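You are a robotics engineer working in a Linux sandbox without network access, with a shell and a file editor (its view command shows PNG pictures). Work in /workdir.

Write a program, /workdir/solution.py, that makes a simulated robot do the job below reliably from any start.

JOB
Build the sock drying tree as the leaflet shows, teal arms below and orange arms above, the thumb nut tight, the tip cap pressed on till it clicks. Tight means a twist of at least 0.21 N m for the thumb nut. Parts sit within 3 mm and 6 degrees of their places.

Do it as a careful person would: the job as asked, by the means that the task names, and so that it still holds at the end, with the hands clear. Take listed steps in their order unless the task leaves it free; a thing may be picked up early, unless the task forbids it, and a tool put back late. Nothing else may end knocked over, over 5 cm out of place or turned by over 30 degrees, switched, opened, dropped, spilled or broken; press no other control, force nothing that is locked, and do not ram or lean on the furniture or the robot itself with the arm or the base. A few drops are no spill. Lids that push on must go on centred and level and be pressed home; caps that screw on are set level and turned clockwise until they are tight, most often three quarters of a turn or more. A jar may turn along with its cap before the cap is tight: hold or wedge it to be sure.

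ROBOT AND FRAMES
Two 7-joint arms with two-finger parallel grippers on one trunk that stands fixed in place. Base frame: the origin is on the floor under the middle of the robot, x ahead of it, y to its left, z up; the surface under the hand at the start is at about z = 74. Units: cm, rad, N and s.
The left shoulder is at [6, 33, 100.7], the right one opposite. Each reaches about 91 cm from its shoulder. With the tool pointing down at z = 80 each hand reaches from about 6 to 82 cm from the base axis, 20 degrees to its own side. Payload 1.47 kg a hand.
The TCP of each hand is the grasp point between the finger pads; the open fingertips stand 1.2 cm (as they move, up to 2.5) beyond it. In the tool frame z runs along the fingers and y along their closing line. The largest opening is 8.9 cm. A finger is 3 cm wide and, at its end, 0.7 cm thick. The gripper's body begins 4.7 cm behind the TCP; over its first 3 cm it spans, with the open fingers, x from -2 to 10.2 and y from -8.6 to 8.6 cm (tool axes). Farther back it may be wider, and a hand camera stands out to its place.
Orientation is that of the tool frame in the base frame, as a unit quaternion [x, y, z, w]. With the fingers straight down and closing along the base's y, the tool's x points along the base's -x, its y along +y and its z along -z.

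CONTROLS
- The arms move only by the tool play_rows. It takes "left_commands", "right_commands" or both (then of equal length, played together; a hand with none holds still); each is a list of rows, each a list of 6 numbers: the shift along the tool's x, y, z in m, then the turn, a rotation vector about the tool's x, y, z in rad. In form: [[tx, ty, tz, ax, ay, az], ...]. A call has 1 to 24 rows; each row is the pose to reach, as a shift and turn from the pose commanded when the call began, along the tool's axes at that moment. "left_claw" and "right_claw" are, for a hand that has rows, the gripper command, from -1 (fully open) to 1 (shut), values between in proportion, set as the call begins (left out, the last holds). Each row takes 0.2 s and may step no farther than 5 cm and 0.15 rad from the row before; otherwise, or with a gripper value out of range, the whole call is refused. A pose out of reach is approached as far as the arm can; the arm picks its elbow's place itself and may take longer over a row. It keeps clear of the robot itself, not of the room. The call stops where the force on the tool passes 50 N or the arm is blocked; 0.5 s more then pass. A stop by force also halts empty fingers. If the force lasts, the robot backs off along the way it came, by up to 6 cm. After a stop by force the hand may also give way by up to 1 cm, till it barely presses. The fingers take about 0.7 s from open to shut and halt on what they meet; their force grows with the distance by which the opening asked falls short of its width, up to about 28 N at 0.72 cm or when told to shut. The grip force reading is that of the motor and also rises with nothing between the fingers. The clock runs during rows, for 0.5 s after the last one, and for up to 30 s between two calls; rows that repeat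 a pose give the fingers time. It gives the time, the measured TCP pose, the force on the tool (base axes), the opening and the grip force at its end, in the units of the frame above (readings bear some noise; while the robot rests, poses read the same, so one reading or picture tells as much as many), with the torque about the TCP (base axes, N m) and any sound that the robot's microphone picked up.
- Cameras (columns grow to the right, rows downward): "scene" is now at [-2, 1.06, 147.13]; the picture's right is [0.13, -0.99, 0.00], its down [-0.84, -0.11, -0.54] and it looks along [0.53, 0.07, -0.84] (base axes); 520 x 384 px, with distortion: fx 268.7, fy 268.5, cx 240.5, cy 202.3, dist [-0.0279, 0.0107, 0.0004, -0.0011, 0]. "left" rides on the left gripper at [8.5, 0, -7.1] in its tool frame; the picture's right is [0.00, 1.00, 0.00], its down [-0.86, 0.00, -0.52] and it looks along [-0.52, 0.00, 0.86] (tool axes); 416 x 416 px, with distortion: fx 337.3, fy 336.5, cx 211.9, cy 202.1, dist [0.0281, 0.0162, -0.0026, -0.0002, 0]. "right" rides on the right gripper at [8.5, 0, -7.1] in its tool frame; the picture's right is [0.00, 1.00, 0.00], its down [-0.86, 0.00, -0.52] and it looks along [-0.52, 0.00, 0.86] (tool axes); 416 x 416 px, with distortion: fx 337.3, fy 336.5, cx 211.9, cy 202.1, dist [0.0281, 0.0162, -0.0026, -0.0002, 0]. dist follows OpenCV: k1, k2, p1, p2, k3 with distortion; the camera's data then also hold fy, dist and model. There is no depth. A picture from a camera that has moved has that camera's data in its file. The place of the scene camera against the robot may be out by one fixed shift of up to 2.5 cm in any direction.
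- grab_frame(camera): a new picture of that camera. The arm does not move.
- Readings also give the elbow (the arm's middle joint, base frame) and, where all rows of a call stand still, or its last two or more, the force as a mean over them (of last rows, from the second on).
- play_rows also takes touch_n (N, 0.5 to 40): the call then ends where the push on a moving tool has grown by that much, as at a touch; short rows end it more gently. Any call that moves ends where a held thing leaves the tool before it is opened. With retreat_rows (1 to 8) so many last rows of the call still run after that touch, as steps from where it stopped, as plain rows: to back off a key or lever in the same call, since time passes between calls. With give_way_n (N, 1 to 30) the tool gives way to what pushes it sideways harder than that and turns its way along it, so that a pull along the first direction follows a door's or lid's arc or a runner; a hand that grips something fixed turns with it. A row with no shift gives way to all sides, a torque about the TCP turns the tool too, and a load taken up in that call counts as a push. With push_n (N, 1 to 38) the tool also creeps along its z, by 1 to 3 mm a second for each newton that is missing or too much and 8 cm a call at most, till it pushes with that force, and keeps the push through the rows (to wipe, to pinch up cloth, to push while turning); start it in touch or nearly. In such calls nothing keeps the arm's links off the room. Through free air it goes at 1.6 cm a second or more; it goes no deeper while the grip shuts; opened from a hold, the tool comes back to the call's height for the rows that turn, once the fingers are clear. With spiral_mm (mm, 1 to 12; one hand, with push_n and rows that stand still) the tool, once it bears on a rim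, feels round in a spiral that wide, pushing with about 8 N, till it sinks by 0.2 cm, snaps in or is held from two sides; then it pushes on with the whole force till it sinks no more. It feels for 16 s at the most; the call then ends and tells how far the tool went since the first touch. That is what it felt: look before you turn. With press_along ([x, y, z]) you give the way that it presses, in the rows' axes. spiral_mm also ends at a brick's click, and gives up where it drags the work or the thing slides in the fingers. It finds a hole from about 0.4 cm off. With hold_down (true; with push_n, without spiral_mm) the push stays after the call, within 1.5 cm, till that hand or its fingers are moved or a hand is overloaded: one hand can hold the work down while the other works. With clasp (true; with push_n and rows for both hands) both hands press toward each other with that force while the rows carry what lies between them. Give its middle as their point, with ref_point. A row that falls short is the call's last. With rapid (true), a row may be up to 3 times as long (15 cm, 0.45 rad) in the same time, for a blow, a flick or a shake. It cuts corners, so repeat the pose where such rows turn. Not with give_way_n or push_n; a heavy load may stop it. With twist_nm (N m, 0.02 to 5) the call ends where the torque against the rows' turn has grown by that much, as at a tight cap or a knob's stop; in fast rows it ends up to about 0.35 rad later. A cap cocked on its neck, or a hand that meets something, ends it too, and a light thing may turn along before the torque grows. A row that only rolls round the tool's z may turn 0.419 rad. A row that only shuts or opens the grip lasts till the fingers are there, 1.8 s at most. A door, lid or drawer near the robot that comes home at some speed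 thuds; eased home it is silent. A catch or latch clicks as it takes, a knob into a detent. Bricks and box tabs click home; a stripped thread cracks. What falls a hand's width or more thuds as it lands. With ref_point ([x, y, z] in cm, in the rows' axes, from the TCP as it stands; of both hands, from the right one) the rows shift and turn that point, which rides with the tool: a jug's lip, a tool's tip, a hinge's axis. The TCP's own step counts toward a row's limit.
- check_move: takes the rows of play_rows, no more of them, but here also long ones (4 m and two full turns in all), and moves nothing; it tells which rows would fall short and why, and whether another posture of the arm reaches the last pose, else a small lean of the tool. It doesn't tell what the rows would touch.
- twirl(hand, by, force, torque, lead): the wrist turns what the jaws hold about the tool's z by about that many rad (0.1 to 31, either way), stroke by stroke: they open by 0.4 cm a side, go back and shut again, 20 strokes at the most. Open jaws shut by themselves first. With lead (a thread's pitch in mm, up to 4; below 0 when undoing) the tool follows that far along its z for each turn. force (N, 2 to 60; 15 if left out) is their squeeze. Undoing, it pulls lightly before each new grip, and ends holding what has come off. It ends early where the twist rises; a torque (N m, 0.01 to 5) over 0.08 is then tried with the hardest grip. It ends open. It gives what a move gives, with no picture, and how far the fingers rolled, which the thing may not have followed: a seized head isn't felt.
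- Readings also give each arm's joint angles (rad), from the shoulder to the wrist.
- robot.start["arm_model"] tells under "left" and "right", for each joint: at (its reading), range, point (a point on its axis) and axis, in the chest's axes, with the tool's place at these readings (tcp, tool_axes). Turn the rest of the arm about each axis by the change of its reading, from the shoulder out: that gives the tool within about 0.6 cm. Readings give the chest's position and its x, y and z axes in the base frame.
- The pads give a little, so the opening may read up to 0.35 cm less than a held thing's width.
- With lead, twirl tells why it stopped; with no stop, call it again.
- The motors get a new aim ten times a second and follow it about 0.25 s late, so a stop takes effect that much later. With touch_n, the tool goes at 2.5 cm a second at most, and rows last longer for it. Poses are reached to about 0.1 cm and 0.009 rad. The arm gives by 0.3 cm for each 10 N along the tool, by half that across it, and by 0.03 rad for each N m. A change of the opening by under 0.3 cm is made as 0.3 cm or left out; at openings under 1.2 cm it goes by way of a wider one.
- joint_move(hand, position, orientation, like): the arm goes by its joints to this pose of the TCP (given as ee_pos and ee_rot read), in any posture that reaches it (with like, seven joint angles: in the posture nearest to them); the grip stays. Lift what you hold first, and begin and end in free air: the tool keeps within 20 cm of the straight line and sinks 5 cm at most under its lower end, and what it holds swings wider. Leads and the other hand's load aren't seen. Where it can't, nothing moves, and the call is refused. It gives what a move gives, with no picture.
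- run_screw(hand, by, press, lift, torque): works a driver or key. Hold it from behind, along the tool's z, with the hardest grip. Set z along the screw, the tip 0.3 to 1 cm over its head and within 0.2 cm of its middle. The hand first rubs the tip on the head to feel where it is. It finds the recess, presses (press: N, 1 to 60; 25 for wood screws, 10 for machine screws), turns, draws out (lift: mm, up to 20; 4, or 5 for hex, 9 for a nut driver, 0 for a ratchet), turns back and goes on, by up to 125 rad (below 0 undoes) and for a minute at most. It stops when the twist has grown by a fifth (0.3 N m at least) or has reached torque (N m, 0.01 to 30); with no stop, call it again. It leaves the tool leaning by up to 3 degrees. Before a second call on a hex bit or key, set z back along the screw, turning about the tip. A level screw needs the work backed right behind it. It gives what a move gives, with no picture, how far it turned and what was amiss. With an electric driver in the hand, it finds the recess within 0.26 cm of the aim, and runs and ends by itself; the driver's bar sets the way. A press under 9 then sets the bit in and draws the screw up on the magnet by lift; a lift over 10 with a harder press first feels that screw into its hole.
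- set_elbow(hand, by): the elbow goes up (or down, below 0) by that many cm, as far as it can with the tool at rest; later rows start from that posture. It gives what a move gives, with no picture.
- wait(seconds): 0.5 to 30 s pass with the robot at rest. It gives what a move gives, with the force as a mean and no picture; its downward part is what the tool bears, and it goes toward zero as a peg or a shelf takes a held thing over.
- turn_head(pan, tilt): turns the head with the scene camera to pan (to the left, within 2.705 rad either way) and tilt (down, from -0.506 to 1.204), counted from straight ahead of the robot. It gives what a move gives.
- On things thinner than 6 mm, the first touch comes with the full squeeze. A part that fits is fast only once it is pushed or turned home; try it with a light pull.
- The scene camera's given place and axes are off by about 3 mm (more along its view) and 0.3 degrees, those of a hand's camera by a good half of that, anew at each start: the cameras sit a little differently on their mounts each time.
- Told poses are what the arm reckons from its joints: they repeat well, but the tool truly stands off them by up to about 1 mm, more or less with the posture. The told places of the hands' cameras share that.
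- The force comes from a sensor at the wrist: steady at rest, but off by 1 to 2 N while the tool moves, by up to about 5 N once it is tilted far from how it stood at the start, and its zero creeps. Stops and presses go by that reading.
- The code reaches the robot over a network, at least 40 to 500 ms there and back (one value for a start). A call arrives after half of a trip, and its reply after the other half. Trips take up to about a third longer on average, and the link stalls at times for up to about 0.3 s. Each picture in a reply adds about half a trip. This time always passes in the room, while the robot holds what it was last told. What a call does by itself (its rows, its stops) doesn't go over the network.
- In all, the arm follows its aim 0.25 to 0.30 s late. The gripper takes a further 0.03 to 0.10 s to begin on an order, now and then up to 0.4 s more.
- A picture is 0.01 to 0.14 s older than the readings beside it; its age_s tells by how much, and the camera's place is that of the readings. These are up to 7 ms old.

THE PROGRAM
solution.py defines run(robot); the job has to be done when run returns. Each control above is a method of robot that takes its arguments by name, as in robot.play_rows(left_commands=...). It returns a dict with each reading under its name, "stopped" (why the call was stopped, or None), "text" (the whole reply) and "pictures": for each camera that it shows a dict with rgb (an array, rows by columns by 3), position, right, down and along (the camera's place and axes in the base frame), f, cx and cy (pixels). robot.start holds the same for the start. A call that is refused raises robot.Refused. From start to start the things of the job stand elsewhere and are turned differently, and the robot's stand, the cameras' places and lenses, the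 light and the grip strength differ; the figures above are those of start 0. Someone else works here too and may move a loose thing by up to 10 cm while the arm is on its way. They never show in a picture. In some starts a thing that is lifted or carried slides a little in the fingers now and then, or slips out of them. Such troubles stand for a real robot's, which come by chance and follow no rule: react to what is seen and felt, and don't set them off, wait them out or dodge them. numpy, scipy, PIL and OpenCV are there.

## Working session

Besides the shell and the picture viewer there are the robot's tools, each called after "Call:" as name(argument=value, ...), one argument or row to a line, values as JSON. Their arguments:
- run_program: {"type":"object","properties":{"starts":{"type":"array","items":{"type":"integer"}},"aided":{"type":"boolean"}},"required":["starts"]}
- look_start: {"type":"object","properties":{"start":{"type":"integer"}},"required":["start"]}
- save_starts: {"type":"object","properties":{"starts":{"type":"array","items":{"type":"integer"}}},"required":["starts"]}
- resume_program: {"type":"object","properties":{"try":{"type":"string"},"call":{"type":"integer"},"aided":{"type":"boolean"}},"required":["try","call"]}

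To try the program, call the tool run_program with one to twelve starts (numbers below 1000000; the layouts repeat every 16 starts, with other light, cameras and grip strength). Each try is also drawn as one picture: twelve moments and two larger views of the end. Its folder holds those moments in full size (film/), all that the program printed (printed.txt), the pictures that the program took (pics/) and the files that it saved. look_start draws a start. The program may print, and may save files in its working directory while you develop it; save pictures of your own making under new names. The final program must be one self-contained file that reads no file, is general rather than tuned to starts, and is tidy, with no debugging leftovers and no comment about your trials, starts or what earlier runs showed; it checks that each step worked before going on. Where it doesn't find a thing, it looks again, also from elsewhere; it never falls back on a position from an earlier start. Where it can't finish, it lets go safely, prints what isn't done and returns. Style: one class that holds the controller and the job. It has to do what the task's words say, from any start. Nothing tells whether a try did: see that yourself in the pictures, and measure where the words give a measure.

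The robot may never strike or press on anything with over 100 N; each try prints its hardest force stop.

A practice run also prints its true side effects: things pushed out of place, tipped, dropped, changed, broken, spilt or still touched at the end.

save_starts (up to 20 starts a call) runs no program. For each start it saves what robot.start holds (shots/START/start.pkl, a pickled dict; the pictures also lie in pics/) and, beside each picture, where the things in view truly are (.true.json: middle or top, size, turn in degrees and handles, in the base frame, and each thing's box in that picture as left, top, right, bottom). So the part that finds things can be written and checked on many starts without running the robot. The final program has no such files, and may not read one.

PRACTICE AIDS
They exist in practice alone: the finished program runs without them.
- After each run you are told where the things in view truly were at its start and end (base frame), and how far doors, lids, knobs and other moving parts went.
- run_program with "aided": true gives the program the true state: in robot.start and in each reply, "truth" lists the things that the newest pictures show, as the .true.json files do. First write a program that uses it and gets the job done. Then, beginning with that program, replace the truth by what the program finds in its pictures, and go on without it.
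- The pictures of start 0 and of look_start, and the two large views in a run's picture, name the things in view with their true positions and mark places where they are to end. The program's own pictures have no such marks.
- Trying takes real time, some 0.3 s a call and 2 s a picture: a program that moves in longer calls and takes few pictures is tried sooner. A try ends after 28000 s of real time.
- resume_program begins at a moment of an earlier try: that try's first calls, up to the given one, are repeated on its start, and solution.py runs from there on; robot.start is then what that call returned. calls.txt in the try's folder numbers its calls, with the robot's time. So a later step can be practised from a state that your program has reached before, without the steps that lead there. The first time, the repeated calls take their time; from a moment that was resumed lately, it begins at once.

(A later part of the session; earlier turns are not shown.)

```bash
cd /workdir && cat src/b_vision.py
```

```text
# ------------------------------------------------------------------ vision

def make_view(picture):
    axes = np.array([picture[key] for key in ("right", "down", "along")], float).T
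    told = pose(picture["position"], Rotation.from_matrix(axes).as_matrix())
    return Record(told=told, frame=told, focus=np.array([picture["f"], picture.get("fy", picture["f"])]),
                  centre=np.array([picture["cx"], picture["cy"]]), bend=np.array(picture.get("dist", np.zeros(5)), float),
                  image=cv2.GaussianBlur(np.asarray(picture["rgb"], np.float32), (0, 0), 0.6), fingers=[], load=[], hand=None)


def project(view, points):
    q = apply(inverse(view.frame), points)
    depth = np.maximum(q[..., 2], 0.5)
    x, y = q[..., 0] / depth, q[..., 1] / depth
    k1, k2, p1, p2, k3 = view.bend
    r2 = np.minimum(x * x + y * y, 2.0)
    gain = 1 + r2 * (k1 + r2 * (k2 + r2 * k3))
    bent = [x * gain + 2 * p1 * x * y + p2 * (r2 + 2 * x * x), y * gain + 2 * p2 * x * y + p1 * (r2 + 2 * y * y)]
    return np.stack(bent, -1) * view.focus + view.centre


def sight_lines(view, pixels):
    matrix = np.array([[view.focus[0], 0, view.centre[0]], [0, view.focus[1], view.centre[1]], [0, 0, 1]])
    flat = cv2.undistortPoints(np.asarray(pixels, float).reshape(-1, 1, 2), matrix, view.bend)[:, 0]
    return unit(np.hstack([flat, np.ones((len(flat), 1))]) @ view.frame[:3, :3].T)


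def on_level(view, pixels, z):
    """The points at height z that the pixels show."""
    lines, eye = sight_lines(view, pixels), view.frame[:3, 3]
    return eye + lines * (z - eye[2]) / np.minimum(lines[:, 2:], -1e-3)


def inside(view, pixels, border=0):
    return ((pixels > border) & (pixels < np.array(view.image.shape[1::-1]) - 1 - border)).all(-1)


def sample(image, pixels):
    pixels = pixels.astype(np.float32)
    return cv2.remap(image, pixels[..., 0], pixels[..., 1], cv2.INTER_CUBIC, borderMode=cv2.BORDER_REPLICATE)


def contour(shape, eye):
    """The shape's edges and limbs that the eye sees: points, tangents, outward normals, and which are outline."""
    p, tangent, a, b, bevel = np.split(shape.edges, [3, 6, 9, 12], axis=1)
    sight = unit(eye - p)
    facing_a, facing_b = (a * sight).sum(1), (b * sight).sum(1)
    outline = facing_a * facing_b < 0
    normal = unit(np.cross(tangent, sight))
    normal *= np.where((normal * np.where(outline[:, None], a + b, b)).sum(1) < 0, -1, 1)[:, None]
    p = p + bevel * np.where(outline[:, None], normal, unit(a + b))
    keep = outline | ((facing_a > 0.1) & (facing_b > 0.1) & (bevel[:, 0] == 0))
    keep &= np.abs((tangent * sight).sum(1)) < 0.93
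    pieces = [[column[keep] for column in (p, tangent, normal, outline, unit(a + b))]]
    r, z, nr, nz = shape.profile.T
    cosine = (r * nr + (z - eye[2]) * nz) / (nr * max(math.hypot(eye[0], eye[1]), 1e-6))
    ok = np.abs(cosine) < 1
    for sign in (-1, 1):
        angle = math.atan2(eye[1], eye[0]) + sign * np.arccos(cosine[ok])
        out = np.stack([np.cos(angle), np.sin(angle), 0 * angle], 1)
        q, m = out * r[ok, None] + Z * z[ok, None], out * nr[ok, None] + Z * nz[ok, None]
        pieces.append([q, unit(np.cross(m, eye - q)), m, np.ones(len(q), bool), m])
    p, tangent, normal, outline, lift = (np.concatenate(column) for column in zip(*pieces))
    seen = ~hidden(p + 0.06 * lift, eye, shape.solids)
    return p[seen], tangent[seen], normal[seen], outline[seen]


def expected_edges(view, shape, t, screens):
    """Where the picture should show the edges of the shape at pose t."""
    eye = view.frame[:3, 3]
    p, tangent, out, outline = contour(shape, apply(inverse(t), eye))
    pixels = project(view, apply(t, p))
    along = unit(project(view, apply(t, p + 0.01 * tangent)) - pixels)
    normal = along[:, ::-1] * [1, -1]
    normal *= np.sign(((project(view, apply(t, p + 0.01 * out)) - pixels) * normal).sum(1))[:, None]
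    ok = inside(view, pixels, 4)
    ok[ok] = ~hidden(apply(t, p[ok]), eye, [*view.fingers, *view.load, *screens])
    return Record(points=p[ok], pixels=pixels[ok], along=along[ok], normal=normal[ok], outline=outline[ok])


def find_edges(view, shape, t, reach, screens):
    """Adds to the expected edges how far off, in pixels, the picture's edges lie, and how clear they are."""
    e = expected_edges(view, shape, t, screens)
    e.offset = e.weight = np.zeros(0)
    if len(e.points):
        s = np.arange(-reach - 1, reach + 1.1, 0.5)
        line = e.pixels[:, None] + s[None, :, None] * e.normal[:, None]
        profile = sum(sample(view.image, line + k * e.along[:, None]) for k in (-1, 0, 1)) / 3
        slope = np.linalg.norm(profile[:, 2:] - profile[:, :-2], axis=2)
        peaks = (slope[:, 1:-1] >= slope[:, 2:]) & (slope[:, 1:-1] > slope[:, :-2])
        score = peaks * slope[:, 1:-1] * np.exp(-(s[2:-2] / reach) ** 2)
        k, rows = score.argmax(1) + 1, np.arange(len(score))
        before, top, after = slope[rows, k - 1], slope[rows, k], slope[rows, k + 1]
        e.weight = np.clip((top - 2) / 8, 0, 1) * (score.max(1) > 0)
        e.offset = np.where(e.weight > 0, s[k + 1] + 0.25 * (before - after) / np.minimum(before - 2 * top + after, -1e-9), 0)
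    return e


def fit(views, shape, guess, spread, reaches=(6, 4, 3, 2, 1.5), screens=(), mount_spread=(1e-6, 1e-6), about=None):
    """Fits the shape's edges to the views.

    spread tells how far the guess may be off (cm, degrees), along and about its own axes or those of the pose about.
    mount_spread tells the same of the views' camera on its mount, which is then fitted too.
    """
    spread = np.concatenate([spread[:3], np.radians(spread[3:]), [mount_spread[0]] * 3, [math.radians(mount_spread[1])] * 3,
                             [0.025] * 3 * len(views)])
    about = guess if about is None else about
    x, frames, local = np.zeros(len(spread)), [v.frame for v in views], np.linalg.solve(about, guess)
    for reach in reaches:
        axes = about @ step_pose(x[:6])
        t = axes @ local
        rows, found = [], []
        for k, (view, frame) in enumerate(zip(views, frames)):
            shift = slice(12 + 3 * k, 15 + 3 * k)
            view.frame = pose(x[shift]) @ frame @ step_pose(x[6:12])
            e = find_edges(view, shape, t, reach, screens)
            world = apply(t, e.points)
            slope = np.stack([((project(view, world + 0.01 * axis) - e.pixels) * e.normal).sum(1) / 0.01 for axis in (X, Y, Z)], 1)
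            own, seen = slope @ axes[:3, :3], slope @ view.frame[:3, :3]
            row = np.zeros((len(world), len(x)))
            row[:, :12] = np.hstack([own, np.cross(apply(local, e.points), own), -seen,
                                     -np.cross(apply(inverse(view.frame), world), seen)])
            row[:, shift] = -slope
            rows.append(row)
            found.append(e)
            view.frame = frame
        jacobian = np.vstack(rows)
        offset, weight = (np.concatenate([getattr(e, key) for e in found]) for key in ("offset", "weight"))
        change = np.zeros(len(x))
        for scale in (reach / 1.5, reach / 3, reach / 5, reach / 5):
            trust = weight / (1 + ((offset - jacobian @ change) / scale) ** 2) / max(0.6, reach / 3) ** 2
            normal = jacobian.T @ (jacobian * trust[:, None]) + np.diag(spread ** -2)
            change = np.linalg.solve(normal, jacobian.T @ (trust * offset) - x / spread ** 2)
        x += change
    agree = (weight > 0.15) & (np.abs(offset - jacobian @ change) < 0.7)
    return Record(pose=about @ step_pose(x[:6]) @ local, mount=step_pose(x[6:12]), count=len(agree),
                  match=agree.sum() / max(len(agree), 1), error=np.sqrt(np.diag(np.linalg.inv(normal))[:6]))


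def best_fit(views, shape, guesses, spread, screens=(), about=None):
    """The best of the fits that start from the few most promising guesses."""
    def promise(t):
        edges = [find_edges(view, shape, t, 5, screens) for view in views]
        return sum((e.weight / (1 + (e.offset / 2.5) ** 2)).sum() for e in edges) / (10 + sum(len(e.weight) for e in edges))

    starts = [guesses[0], *sorted(guesses[1:], key=promise)[-4:]]
    results = [fit(views, shape, t, spread, (8, 6, 4, 3, 2, 1.5), screens, about=about) for t in starts]
    return max(results, key=lambda result: result.match + 0.04 * (result is results[0]))


def find_foot(view):
    """The rough place of the foot, a grey disc on the wooden board, or None."""
    xs, ys = np.arange(15, 80, 0.5), np.arange(-45, 45, 0.5)
    grid = np.stack([*np.meshgrid(xs, ys, indexing="ij"), np.full((len(xs), len(ys)), BOARD_TOP + 1.5)], -1)
    pixels = project(view, grid)
    colour = np.log(sample(view.image, pixels).clip(0) + 5)
    warmth = (colour[..., 0] - colour[..., 2]) * inside(view, pixels)
    radius = np.hypot(*np.mgrid[-13:13.1:0.5, -13:13.1:0.5])
    disc, around = radius < 8, (radius > 9) & (radius < 12.5)
    score = cv2.filter2D(warmth, -1, around / around.sum() - disc / disc.sum(), borderType=cv2.BORDER_REPLICATE)
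    best = np.unravel_index(score.argmax(), score.shape)
    return np.array([*grid[best][:2], BOARD_TOP]) if score[best] > 0.25 else None


# Each tint is a stretch in the plane of log(red / green) and log(blue / green).
TINTS = {"teal": ((-1.4, 0.0), (-0.36, 0.03)), "table": ((-0.33, -0.14), (-0.2, -0.2)), "neutral": ((-0.05, 0.08), (0.05, -0.07)),
         "wood": ((0.05, -0.3), (0.34, -0.5)), "orange": ((0.52, -0.5), (0.7, -1.2)), "yellow": ((0.18, -0.8), (0.27, -1.4))}
CUBE = np.array(list(itertools.product((-1, 1), repeat=3)))
CAN = np.array([[math.cos(a), math.sin(a), z] for a in np.arange(20) * math.pi / 10 for z in (-1, 1)])


def sort_colours(view, white):
    """Gives the view a mask for each colour."""
    colour = np.log((cv2.GaussianBlur(view.image, (0, 0), 0.6) + 1) / (white + 1)).astype(np.float32)
    tint, light = colour[..., [0, 2]] - colour[..., 1:2], colour.mean(-1)
    distances = []
    for a, b in np.array(list(TINTS.values()), np.float32):
        along = (((tint - a) @ (b - a)) / ((b - a) @ (b - a))).clip(0, 1)
        distances.append(((tint - a - along[..., None] * (b - a)) ** 2).sum(-1))
    nearest = np.argmin(distances, 0)
    view.masks = {name: nearest == k for k, name in enumerate(TINTS)}
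    neutral = view.masks["neutral"]
    view.masks.update(white=neutral & (light > -1.1), grey=neutral & (light > -1.5), black=neutral & (light < -0.55))


def silhouette(view, solids, grow=0.0):
    mask = np.zeros(view.image.shape[:2], np.uint8)
    for s in solids:
        pixels = project(view, apply(s.frame, (CAN if s.round else CUBE) * (s.half + grow)))
        cv2.fillConvexPoly(mask, cv2.convexHull(np.round(pixels * 8).astype(np.int32)), 1, shift=3)
    return mask > 0


def evidence(view, colour, screens):
    """An image that is 1 where the colour shows, -1 where another does, and 0 where known things stand."""
    return np.where(view.masks[colour], 1, -1).astype(np.int8) * ~silhouette(view, [*view.fingers, *view.load, *screens], 0.15)


def votes(views, images, points):
    """The sum of the evidence for each point, and the number of views that see it."""
    total, count = np.zeros((2, *points.shape[:-1]), np.float32)
    for view, image in zip(views, images):
        pixels = project(view, points)
        ok = inside(view, pixels)
        column, row = np.round(pixels[ok]).astype(int).T
        total[ok] += image[row, column]
        count[ok] += image[row, column] != 0
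    return total, count


def coverage(views, images, shape, t):
    """How much of the shape's outline is filled with its colour, how much is seen (cm2), and how much colour lies around."""
    filled = seen = spilt = around = 1e-6
    for view, image in zip(views, images):
        area = (np.linalg.norm(t[:3, 3] - view.frame[:3, 3]) / view.focus[0]) ** 2
        solids = placed(shape.solids, t)
        body, whole = silhouette(view, solids[:2], -0.06), silhouette(view, solids, 0.15)
        rim, clips = image[silhouette(view, solids[:2], 0.6) & ~whole], image[whole & ~body]
        filled += area * ((image[body] > 0).sum() + 0.25 * (clips > 0).sum())
        seen += area * ((image[body] != 0).sum() + 0.1 * (clips != 0).sum())
        spilt, around = spilt + area * (rim > 0).sum(), around + area * (rim != 0).sum()
    return filled / seen, seen, spilt / around


def floor_plan(views, images, low, high, floor):
    """Seen from above between two corners: the places, and how surely the colour stands on the floor at each."""
    xs, ys, zs = np.arange(low[0], high[0], 0.4), np.arange(low[1], high[1], 0.4), floor + np.arange(0.5, 5.6, 0.6)
    grid = np.stack(np.meshgrid(xs, ys, zs, indexing="ij"), -1).astype(np.float32)
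    total, count = votes(views, images, grid)
    return grid[:, :, 0, :2], (total / (count + 0.6)).max(2).clip(0)


def footprints(places, plan, length, width, count):
    """The likeliest middles and headings of a bar in the plan, or of a disc if it has no length."""
    reach = round((max(length, width) / 2 + 1.2) / 0.4)
    u, v = np.mgrid[-reach:reach + 1, -reach:reach + 1] * 0.4
    headings, scores = np.arange(0, 180, 5 if length else 180), []
    for a in np.radians(headings):
        along, across = np.abs(u * math.cos(a) + v * math.sin(a)), np.abs(v * math.cos(a) - u * math.sin(a))
        outside = np.maximum(along - length / 2, across - width / 2) if length else np.hypot(u, v) - width / 2
        body, rim = (0.5 - outside / 0.4).clip(0, 1), (outside > 0.4) & (outside < 1.2)
        scores.append(cv2.filter2D(plan, -1, body / body.sum() - 0.8 * rim / rim.sum(), borderType=cv2.BORDER_CONSTANT))
    best, heading, found = np.max(scores, 0), headings[np.argmax(scores, 0)], []
    while len(found) < count and best.max() > 0.15:
        cell = np.unravel_index(best.argmax(), best.shape)
        found.append((places[cell], heading[cell]))
        best[np.linalg.norm(places - places[cell], axis=2) < 2.0] = 0
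    return found


def look_alikes(shape):
    """Turns of the shape that leave its outline much the same."""
    if shape.kind == "arm":
        middle = pose([shape.length / 2 - 0.38, 0, 0.4])
        return [middle @ spin(Z, a) @ spin(X, b) @ inverse(middle) for a in (0, 180) for b in (0, 90, 180, 270)]
    if shape.kind == "hub":
        return [spin(Z, a) for a in range(0, 90, 15)]
    if shape.kind == "cap":
        return [np.eye(4), spin(X, 180)] + [spin(Z, a) @ spin(X, 90) for a in range(0, 360, 45)]
    return [np.eye(4)]


def resting_poses(shape, floor, places, plan):
    """For each likely place in the plan, the poses in which the shape may rest there."""
    if shape.kind == "arm":
        ways = [pose([0.38 - shape.length / 2, 0, -0.4]) @ change for change in look_alikes(shape)]
        for place, heading in footprints(places, plan, shape.length, 1.1, 3):
            yield [pose([*place, z], turn(Z, heading) @ turn(Y, pitch)) @ way
                   for z in floor + np.arange(0.5, 5.6, 0.4) for pitch in range(-21, 22, 7) for way in ways]
        return
    leans = [np.eye(3)] + [turn(turn(Z, a) @ X, lean) for lean in (14, 25, 37) for a in range(0, 360, 45)]
    for place, _ in footprints(places, plan, 0, shape.width, 3):
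        yield [pose([*place, floor + z + shape.height / 2], lean) for z in (0, 0.7, 1.2, 2.0, 2.8)
               for lean in (leans if shape.height < 2 else leans[:1])]
    if shape.height > 1:
        for place, heading in footprints(places, plan, shape.height, shape.width, 2):
            yield [pose([*place, floor + z + shape.width / 2], turn(Z, heading) @ turn(Y, 90)) for z in (0, 1.2, 2.4)]


def likelihood(views, images, shape, t, ground):
    """Near 1 if the shape at pose t matches its colour in the views and rests on the ground."""
    filled, seen, spilt = coverage(views, images, shape, t)
    gap = clearance(moved(shape.balls, t), ground)
    sunk, afloat, overturned = np.clip(-gap - 0.3, 0, 0.8), np.clip(gap - 0.3, 0, 0.5), t[2, 2] < -0.7
    return (filled - spilt) * min(1, seen / 2) - 0.5 * sunk - 0.3 * afloat - 0.08 * overturned


def best_views(views, images, points, count=5):
    """The few views that show the points best, from different sides."""
    total = [votes([view], [image], points)[1].mean() for view, image in zip(views, images)]
    lines = np.array([view.frame[:3, 3] - points.mean(0) for view in views])
    worth, chosen = np.array(total) / np.linalg.norm(lines, axis=1), []
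    while len(chosen) < count and worth.max() > 0:
        chosen.append(worth.argmax())
        worth = worth * np.linalg.norm(unit(lines) - unit(lines[chosen[-1]]), axis=1).clip(0, 0.6)
    return [views[k] for k in chosen], [images[k] for k in chosen]


def search(views, shape, low, high, floor, screens, ground):
    """The best fit of the shape between two corners and just over the floor's height, or None if nothing looks like it."""
    all_images = [evidence(view, shape.colour, screens) for view in views]
    core, found = shape.balls[shape.balls[:, 3] > 0.8 * shape.balls[:, 3].max(), :3], []

    def judge(guess, spread, reaches):
        result = fit(near, shape, guess, spread, reaches, screens)
        result.score = likelihood(near, images, shape, result.pose, ground) + 0.5 * result.match
        return result

    for guesses in resting_poses(shape, floor, *floor_plan(views, all_images, low, high, floor)):
        total, count = votes(views, all_images, np.array([apply(t, core) for t in guesses]))
        guesses = [guesses[k] for k in np.argsort(-total.sum(1) / (count.sum(1) + len(core)))[:50]]
        near, images = best_views(views, all_images, apply(guesses[0], core))
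        if not near:
            continue
        guesses.sort(key=lambda t: -likelihood(near, images, shape, t, ground))
        starts = guesses[:2] + [t for t in guesses[2:] if t[2, 2] > 0.999][:1]
        rough = max((judge(t, [0.5, 0.5, 0.5, 6, 6, 6], (7, 5, 3, 2)) for t in starts), key=lambda r: r.score)
        if rough.score > 0.4:
            found += [judge(rough.pose @ change, [0.3, 0.3, 0.3, 6, 6, 10], (4, 3, 2, 1.5)) for change in look_alikes(shape)]
        if any(result.score > 1.2 for result in found):
            break
    return max((result for result in found if result.score > 0.8), key=lambda r: r.score, default=None)


def find_leaflet(views, foot, screens):
    """The leaflet's pose, found by where it covers the table behind the board."""
    images = [evidence(view, "table", screens) for view in views]
    heights, widths = np.arange(2, 16, 2), np.linspace(-20, 20, 15)
    within, without = ([[0, y, -rim] for y in widths] + [[0, side * (21 + rim), z] for side in (1, -1) for z in heights] for rim in (-1, 1))
    points = apply(LEAFLET.lean, within + without)
    guesses = [pose([foot[0] + x, foot[1] + y, TABLE_TOP + 0.48], turn(Z, a))
               for x in range(17, 29) for y in range(-18, 19) for a in range(-12, 13, 3)]
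    total = votes(views, images, np.array([apply(t, points) for t in guesses]))[0]
    guess = guesses[(total[:, len(within):].sum(1) - total[:, :len(within)].sum(1)).argmax()]
    return fit(views, LEAFLET, guess, [1, 1, 0.05, 0.05, 0.05, 2], (10, 6, 4, 2), screens).pose


def tray_white(views, stand):
    """The colour in which these views show the foot's grey tray."""
    points = apply(stand, [turn(Z, a) @ [5, 0, 1] for a in range(0, 360, 10)])
    colours = [sample(view.image, pixels[None])[0][inside(view, pixels)] for view in views for pixels in [project(view, points)]]
    return np.median(np.vstack(colours), 0)
```

```bash
cd /workdir && cat src/c_motion.py src/d_setup.py
```

```text
class SockTree:
    """The controller of both arms and the job that they do."""

    def __init__(self, robot):
        self.robot = robot
        self.reply = robot.start
        self.model = robot.start["arm_model"]
        self.chest = pose(robot.start["chest position"], np.array(robot.start["chest axes"]).T)
        self.aim = {hand: self.tool(hand) for hand in SIDE}
        self.mount = {hand: inverse(self.tool(hand)) @ make_view(robot.start["pictures"][hand]).told for hand in SIDE}
        self.mount_error = {hand: np.eye(4) for hand in SIDE}
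        self.held = {hand: None for hand in SIDE}
        self.white = {}
        self.ground = [block([-80, -120, 60], [150, 120, BOARD_TOP + POLE_TOP + 0.5])]
        self.room = [s for hand in SIDE for s in placed([drum(9, -40, 11)], self.chest @ pose(self.model[hand]["point"][0]))]
        self.leaflet = []
        self.board = self.stand = None
        self.parts = [Record(name=name, shape=SHAPES[name], pose=None, seen=False, fitted=False, misses=[]) for name in STEPS]
        self.clicks, self.twist_borne = 0, 0.0
        self.random = np.random.default_rng(0)

    # ---------------------------------------------------------------- readings

    def tool(self, hand):
        return pose(self.reply[hand + "_ee_pos"], Rotation.from_quat(self.reply[hand + "_ee_rot"]).as_matrix())

    def joints(self, hand):
        return np.array(self.reply[hand + "_joint angles"])

    def gap(self, hand):
        return self.reply[hand + "_finger_gap"]

    def force(self, hand):
        return np.array(self.reply[hand + "_contact_force"])

    # -------------------------------------------------------------- kinematics

    def forward(self, hand, joints):
        """The tool's pose at these joint angles, and a point and the axis of each joint."""
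        model, t, points, axes = self.model[hand], self.chest, [], []
        for point, axis, change in zip(np.array(model["point"]), np.array(model["axis"]), joints - model["at"]):
            points.append(apply(t, point))
            axes.append(t[:3, :3] @ axis)
            rotation = cv2.Rodrigues(axis * change)[0]
            t = t @ pose(point - rotation @ point, rotation)
        return t @ pose(model["tcp"], np.array(model["tool_axes"]).T), np.array(points), np.array(axes)

    def solve(self, hand, goal, joints):
        """The joint angles for the goal that are come to from these, or None if it is out of reach."""
        low, high = np.array(self.model[hand]["range"]).T + [[0.12], [-0.12]]
        low[3], high[3] = 0.55, 2.7
        joints = joints.copy()
        for _ in range(40):
            t, points, axes = self.forward(hand, joints)
            error = (step_between(t, goal).reshape(2, 3) @ t[:3, :3].T).ravel() / [30, 30, 30, 1, 1, 1]
            if np.linalg.norm(error) < 0.003:
                joints[6] = (joints[6] + math.pi) % (2 * math.pi) - math.pi
                return joints if low[6] < joints[6] < high[6] else None
            jacobian = np.vstack([np.cross(axes, t[:3, 3] - points).T / 30, axes.T])
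            roll = error[3:] @ axes[6]
            if abs(roll) > 0.5:
                joints[6] += roll
                continue
            change = jacobian.T @ np.linalg.solve(jacobian @ jacobian.T + 0.002 * np.eye(6), error)
            joints += change / max(1, np.abs(change).max() / 0.25)
            joints[:6] = joints[:6].clip(low[:6], high[:6])
        return None

    def easy_posture(self, hand, goal):
        """The joint angles for the goal with the elbow up."""
        model = self.model[hand]
        x, y, _ = apply(inverse(self.chest) @ goal, [0, 0, -24.7]) - model["point"][0]
        return self.solve(hand, goal, np.array([math.atan2(y, max(x, 10)) * model["axis"][0][2], -0.2, 0, 2.0, 0, 1.35, -2.5]))

    def arm_balls(self, hand, joints):
        tool, points, _ = self.forward(hand, joints)
        chain = [points[3], points[5], apply(tool, [0, 0, -24.7]), apply(tool, [0, 0, -17])]
        links = [[*(a + (b - a) * f), 5.0] for a, b in zip(chain, chain[1:]) for f in np.linspace(0, 1, 7)]
        return np.array([[*points[3], 11.0], *links])

    # ---------------------------------------------------------------- planning

    def things(self, *without):
        """The solids of the stand, the leaflet and the parts, wherever they are."""
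        solids = ([] if self.stand is None else placed(STAND.solids, self.stand)) + self.leaflet
        for part in self.parts:
            if part.pose is not None and not any(part is other for other in without):
                solids += placed(part.shape.solids, part.pose)
        return solids

    def screens(self, part):
        """All that may hide the part in a picture or be taken for it. The tray's floor is taken only for grey and white."""
        return self.things(part)[0 if part.shape.colour in ("grey", "white") else 1:]

    def world(self, hand, *without):
        """All that this hand must keep clear of."""
        other, part = OTHER[hand], self.held[OTHER[hand]]
        load = [] if part is None or part.pose is not None else placed(part.shape.solids, part.grip)
        return stack(self.ground + self.room + self.things(*without) + placed(hand_solids(self.gap(other)) + load, self.aim[other]))

    def load_balls(self, hand):
        """The hand and what it holds, in the tool frame."""
        balls, part = hand_balls(self.gap(hand)), self.held[hand]
        return balls if part is None else np.vstack([balls, moved(part.shape.balls, part.grip)])

    def sweep(self, hand, start, end):
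        """The tool's poses on the way between two postures, close enough for one row each."""
        count = 1
        while True:
            poses = [self.forward(hand, q)[0] for q in np.linspace(start, end, count + 1)]
            worst = max(max(distance / 3.5, angle / 7.2) for distance, angle in map(apart, poses, poses[1:]))
            if worst <= 1:
                return poses[1:]
            count = math.ceil(count * worst)

    def detours(self, hand, start, goal):
        """Lists of poses to go by, the simplest first."""
        shoulder = self.forward(hand, self.joints(hand))[1][0]

        def over(t, z, inward):
            position = t[:3, 3] + unit((shoulder - t[:3, 3]) * [1, 1, 0]) * inward
            return pose([*position[:2], max(z, position[2])], t[:3, :3])

        yield []
        for z, inward in itertools.product((92, 100, 106, 112), (0, 8)):
            yield from ([over(start, z, inward)], [over(goal, z, inward)], [over(start, z, inward), over(goal, z, inward)])
        for back in (6, 12):
            near = [t @ pose(-Z * back) for t in (start, goal)]
            yield [near[0], *(over(t, 108, 0) for t in near), near[1]]
        for _ in range(60):
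            near = [pose(self.random.uniform([-8, -8, 0], [8, 8, 8])) @ t @ pose(-Z * self.random.uniform(0, 8)) for t in (start, goal)]
            high = [over(t, self.random.uniform(100, 116), self.random.uniform(0, 15)) for t in near]
            yield [near[0], *high, near[1]]

    def route(self, hand, goal):
        """Poses that lead the hand and its load to the goal through free air, or None."""
        world, load, start = self.world(hand), self.load_balls(hand), self.aim[hand]
        ends = [(t[:3, 3], clearance(moved(load, t), world)) for t in (start, goal)]
        if ends[1][1] < 0.2:
            return None

        def free(t):
            margin = min(1.5, *(gap - 0.3 + 0.15 * np.linalg.norm(t[:3, 3] - end) for end, gap in ends))
            return clearance(moved(load, t), world) > margin

        for stops in self.detours(hand, start, goal):
            joints, path = self.joints(hand), []
            for stop in [*stops, goal]:
                target = self.solve(hand, stop, joints)
                if target is None:
                    break
                poses = self.sweep(hand, joints, target)
                if not all(map(free, poses)):
                    break
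                joints, path = target, path + poses + [stop]
            else:
                if self.arm_follows(hand, path, world):
                    return path
        return None

    def arm_follows(self, hand, path, world):
        """Tells whether the arm stays clear in the postures that it drifts to when it follows the path pose by pose."""
        joints = self.joints(hand)
        least = min(0, clearance(self.arm_balls(hand, joints), world) - 0.3)
        for t in path:
            joints = self.solve(hand, t, joints)
            if joints is None or clearance(self.arm_balls(hand, joints), world) < least:
                return False
        return True

    # ------------------------------------------------------------------ motion

    def send(self, hand, steps, gap=None, **options):
        """Plays steps from the hand's aim as one call; tells whether the tool got to the last one."""
        call = {hand + "_commands": (np.array(steps) / [100, 100, 100, 1, 1, 1]).tolist(), **options}
        if gap is not None:
            call[hand + "_claw"] = float(np.clip(1 - 2 * gap / WIDEST, -1, 1))
        self.reply = self.robot.play_rows(**call)
        self.clicks += sum(line.startswith("heard") and ("snap" in line or "click" in line) for line in self.reply["text"].splitlines())
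        goal = self.aim[hand] @ step_pose(steps[-1])
        distance, angle = apart(self.tool(hand), goal)
        in_step = not self.reply["stopped"] and "push_n" not in options and distance < 0.17 and angle < 1
        self.aim[hand] = goal if in_step else self.tool(hand)
        return not self.reply["stopped"] and distance < 0.4 and angle < 2

    def play(self, hand, poses, gap=None, **options):
        """Moves the tool through the poses; tells whether it got to the last one."""
        return all(self.send(hand, [step_between(self.aim[hand], t) for t in poses[first:first + 22]], gap, **options)
                   for first in range(0, len(poses), 22))

    def roll(self, hand, angle, pitch=0.0, **options):
        """Turns the tool about its own axis, along a thread of this pitch."""
        count = max(1, math.ceil(abs(angle) / 0.4))
        return self.send(hand, [[0, 0, pitch * a / (2 * math.pi), 0, 0, a] for a in np.linspace(0, angle, count + 1)[1:]], **options)

    def trim(self, hand, goal):
        """Goes to the goal, and makes up for what the readings say is missing."""
        if not self.line(hand, goal):
            return False
        error = goal[:3, 3] - self.tool(hand)[:3, 3]
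        return np.abs(error[:2]).max() < 0.055 or self.shift(hand, error)

    def line(self, hand, goal, pace=3.0, **options):
        return self.play(hand, straight(self.aim[hand], goal, pace), **options)

    def shift(self, hand, offset, pace=3.0, **options):
        return self.line(hand, pose(offset) @ self.aim[hand], pace, **options)

    def set_gap(self, hand, gap):
        if abs(self.gap(hand) - gap) > 0.3 or gap == 0:
            self.play(hand, [self.aim[hand]] * 3, gap)

    def travel(self, hand, goal):
        """Takes the hand to the goal on a checked path; tells whether it got there."""
        for _ in range(3):
            path = self.route(hand, goal)
            if path is None and self.relax(hand):
                path = self.route(hand, goal)
            if path is None:
                return False
            if self.play(hand, path):
                return True
            if self.reply["stopped"]:
                return False
        return False

    def relax(self, hand):
        """Brings the elbow back to its easy place if there is room for it; tells whether it did."""
        t = self.aim[hand]
        posture = self.easy_posture(hand, t)
        if posture is None or not 0.2 < np.abs(posture - self.joints(hand)).max() < 3:
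            return False
        world, load = self.world(hand), self.load_balls(hand)
        least = min(2, clearance(self.arm_balls(hand, self.joints(hand)), world) - 0.3)
        for q in np.linspace(self.joints(hand), posture, 12):
            if clearance(moved(load, self.forward(hand, q)[0]), world) < 2 or clearance(self.arm_balls(hand, q), world) < least:
                return False
        try:
            self.reply = self.robot.joint_move(hand=hand, position=t[:3, 3].tolist(), like=posture.tolist(),
                                               orientation=Rotation.from_matrix(t[:3, :3]).as_quat().tolist())
        except self.robot.Refused:
            return False
        return True

    def park(self, hand):
        home = pose([40, SIDE[hand] * 42, 112], turn(Z, SIDE[hand] * 60) @ DOWN)
        if apart(self.aim[hand], home)[0] > 1 and self.travel(hand, home):
            self.relax(hand)

    # ----------------------------------------------------------------- looking

    def look(self, camera):
        """A picture, which knows where the fingers and what they hold are in the way."""
        view = make_view(self.robot.grab_frame(camera=camera)["pictures"][camera])
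        if camera in SIDE:
            view.hand, view.tool = camera, view.told @ inverse(self.mount[camera])
            view.frame = view.told @ self.mount_error[camera]
            view.fingers = placed([block(np.subtract(low, 0.08), np.add(high, 0.08)) for low, high in finger_boxes(self.gap(camera))], view.tool)
            if self.held[camera] is not None:
                view.load = placed(self.held[camera].shape.solids, view.tool @ self.held[camera].grip)
            if camera in self.white:
                sort_colours(view, self.white[camera])
        return view

    def viewpoint(self, hand, target, distance, heading, slant, aside=8.0):
        """The tool pose at which the camera sees the target from this heading, slanting from straight down."""
        sight = turn(Z, heading) @ turn(Y, -slant)
        camera = pose(target + sight @ Z * distance, sight @ turn(Y, -aside) @ np.array([Y, X, -Z]).T)
        return camera @ inverse(self.mount[hand])

    def view_of(self, hand, target, distance, heading, slant):
        """A picture of the target from about this heading, or None if the hand can't get there."""
        for nearer, swing in itertools.product((1, 0.85, 1.25), (0, 25, -25, 50, -50, 90, -90, 135, -135, 180)):
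            if self.travel(hand, self.viewpoint(hand, target, distance * nearer, heading + swing, slant)):
                return self.look(hand)
        return None

    def find_stand(self):
        """Clears the view and finds the foot with the scene camera."""
        for hand in SIDE:
            self.shift(hand, Z * max(1, 110 - self.aim[hand][2, 3]))
        for hand in SIDE:
            self.park(hand)
        for pan, tilt in ((0, 1.0), (0.3, 0.9), (-0.3, 0.9)):
            self.reply = self.robot.turn_head(pan=pan, tilt=tilt)
            foot = find_foot(self.look("scene"))
            if foot is not None:
                return pose(foot)
        raise RuntimeError("the foot of the tree was not found")

    def calibrate(self, hand):
        """Looks at the stand from all round, and so measures both it and the camera's place on the hand."""
        views, top = [], self.stand[:3, 3] + Z * (POLE_TOP - 1.5)
        for heading, slant, distance in ((0, 20, 24), (40, 45, 22), (90, 20, 17), (130, 5, 20), (180, 12, 17), (270, 20, 17)):
            if self.travel(hand, self.viewpoint(hand, top, distance, SIDE[hand] * heading, slant, 0)):
                views.append(self.look(hand))
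        if len(views) < 3:
            raise RuntimeError(f"the {hand} hand could not look at the stand")
        foot = find_foot(views[0])
        guess = fit(views, STAND, self.stand if foot is None else pose(foot), [1, 1, 0.1, 0.1, 0.1, 0.1], (24, 16, 10, 6)).pose
        result = fit(views, STAND, guess, [0.3, 0.3, 0.05, 0.1, 0.1, 0.1], (8, 6, 4, 3, 2, 1.5, 1.5), mount_spread=(0.2, 0.23))
        if result.match < 0.6:
            raise RuntimeError("the stand does not look as it should")
        self.mount_error[hand], self.stand = result.mount, pose(result.pose[:3, 3])
        for view in views:
            view.frame = view.told @ result.mount
        self.white[hand] = tray_white(views, self.stand)
        for view in views:
            sort_colours(view, self.white[hand])
        return views

    def scan(self, hand, spots):
        """Pictures from well above of these spots on the hand's side of the board."""
        self.park(OTHER[hand])
        self.set_gap(hand, WIDEST)
        views = [self.view_of(hand, apply(self.board, [x, y * SIDE[hand], 0]), 37, heading * SIDE[hand], slant)
                 for x, y, heading, slant in spots]
        return [view for view in views if view is not None]

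    def survey(self):
        """Finds the stand, the leaflet and all parts."""
        self.stand = self.find_stand()
        self.ground = placed(board_solids(), self.stand)
        self.room += placed(WALLS, self.stand)
        self.leaflet = placed([block([0, -40, 0], [10, 40, 32])], self.stand @ pose([17, 0, -1.2], turn(Y, 30)))
        views = []
        for hand in SIDE:
            self.park(OTHER[hand])
            views += self.calibrate(hand)
            self.board = self.stand
            self.ground = placed(board_solids(), self.board)
            views += self.scan(hand, OUTER_SPOTS)
        self.leaflet = placed(LEAFLET.solids, find_leaflet(views, self.board[:3, 3], placed(STAND.solids, self.stand)))
        self.locate_lost(views)

    def look_again(self):
        """Looks over the whole table, each time from other places, for the parts that are lost."""
        views = []
        for hand in SIDE:
            views += self.scan(hand, np.array(INNER_SPOTS + OUTER_SPOTS) + self.random.uniform(-1, 1, 4) * [2, 2, 20, 6])
        self.review(views)
        self.locate_lost(views)

    def loose(self):
        return [part for part in self.parts if not part.fitted and not any(part is other for other in self.held.values())]

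    def review(self, views):
        """Gives up the place of each loose part that the views should show there but don't."""
        for part in self.loose():
            if part.pose is not None:
                images = [evidence(view, part.shape.colour, self.screens(part) + self.ground[2:]) for view in views]
                filled, seen, _ = coverage(views, images, part.shape, part.pose)
                if seen > 2 and filled < 0.4:
                    self.note("review", name=part.name, filled=filled, seen=seen)
                    part.pose = None

    def locate_lost(self, views):
        order = ["hub", "arm", "disc", "cap", "nut", "spacer"]
        hubs = [part.pose[2, 3] + 0.8 for part in self.fitted() if part.shape.kind == "hub"]
        for part in sorted(self.loose(), key=lambda part: order.index(part.shape.kind)):
            if part.pose is None:
                self.locate(part, views, self.board[:2, 3], (26, 55))
            for level in hubs:
                if part.pose is None:
                    self.locate(part, views, self.stand[:2, 3], 16, level)
            part.seen = part.pose is not None

    def locate(self, part, views, middle, reach, floor=TABLE_TOP):
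        """Searches the views for the part, around a place on the table; tells whether it is there."""
        low, high = np.subtract(middle, reach), np.add(middle, reach)
        found = search(views, part.shape, low, high, floor, self.screens(part), stack(self.ground + self.things(part)))
        part.pose = None if found is None else found.pose
        return found is not None

    def fit_stand(self, views, guess, spread, reaches=(6, 4, 3, 2, 1.5)):
        screens = [solid for part in self.fitted() for solid in placed(part.shape.solids, guess @ inverse(self.stand) @ part.pose)]
        return fit(views, STAND, guess, spread, reaches, screens)

    def move_stand(self, t):
        """Takes the stand, with all that is on it, to be at this place and heading on the board."""
        t = pose([*t[:2, 3], self.stand[2, 3]], turn(Z, math.degrees(math.atan2(t[1, 0], t[0, 0]))))
        for part in self.fitted():
            part.pose = t @ inverse(self.stand) @ part.pose
        self.stand = t

    def track_stand(self, views):
        """Follows a slight shift of the foot; tells whether the views agree with its place."""
        result = self.fit_stand(views, self.stand, [0.15, 0.15, 0.03, 0.01, 0.01, 0.01], (9, 6, 4, 3, 2, 1.5))
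        self.note("stand", match=result.match, count=result.count, shift=result.pose[:3, 3] - self.stand[:3, 3])
        if result.count > 40 and result.match > 0.6:
            self.move_stand(result.pose)
        return result.count <= 40 or result.match > 0.6

    def follow_stand(self, hand):
        """Measures the stand anew after it has been moved. The views are aimed beside it, past what the hand may hold."""
        headings = SIDE[hand] * np.array([20, 120])
        views = [self.view_of(hand, self.stand[:3, 3] + turn(Z, a) @ [0, 6, 14], 34, a, 30) for a in headings]
        views = [view for view in views if view is not None]
        places = [self.stand[:3, 3], *(foot for foot in map(find_foot, views) if foot is not None)]
        rough = [self.fit_stand(views, pose(place, self.stand[:3, :3]), [1, 1, 0.05, 0.05, 0.05, 0.1], (24, 16, 10, 6, 3)) for place in places if views]
        results = [self.fit_stand(views, start.pose @ spin(Z, a), [0.2, 0.2, 0.03, 0.02, 0.02, 3]) for start in rough for a in range(-36, 37, 12)]
        best = max(results, key=lambda result: result.match - 0.003 * apart(result.pose, self.stand)[1], default=None)
        self.note("follow", match=best and best.match, step=step_between(self.stand, best.pose if best else self.stand))
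        if best is not None and best.match > 0.55:
            self.move_stand(best.pose)
```

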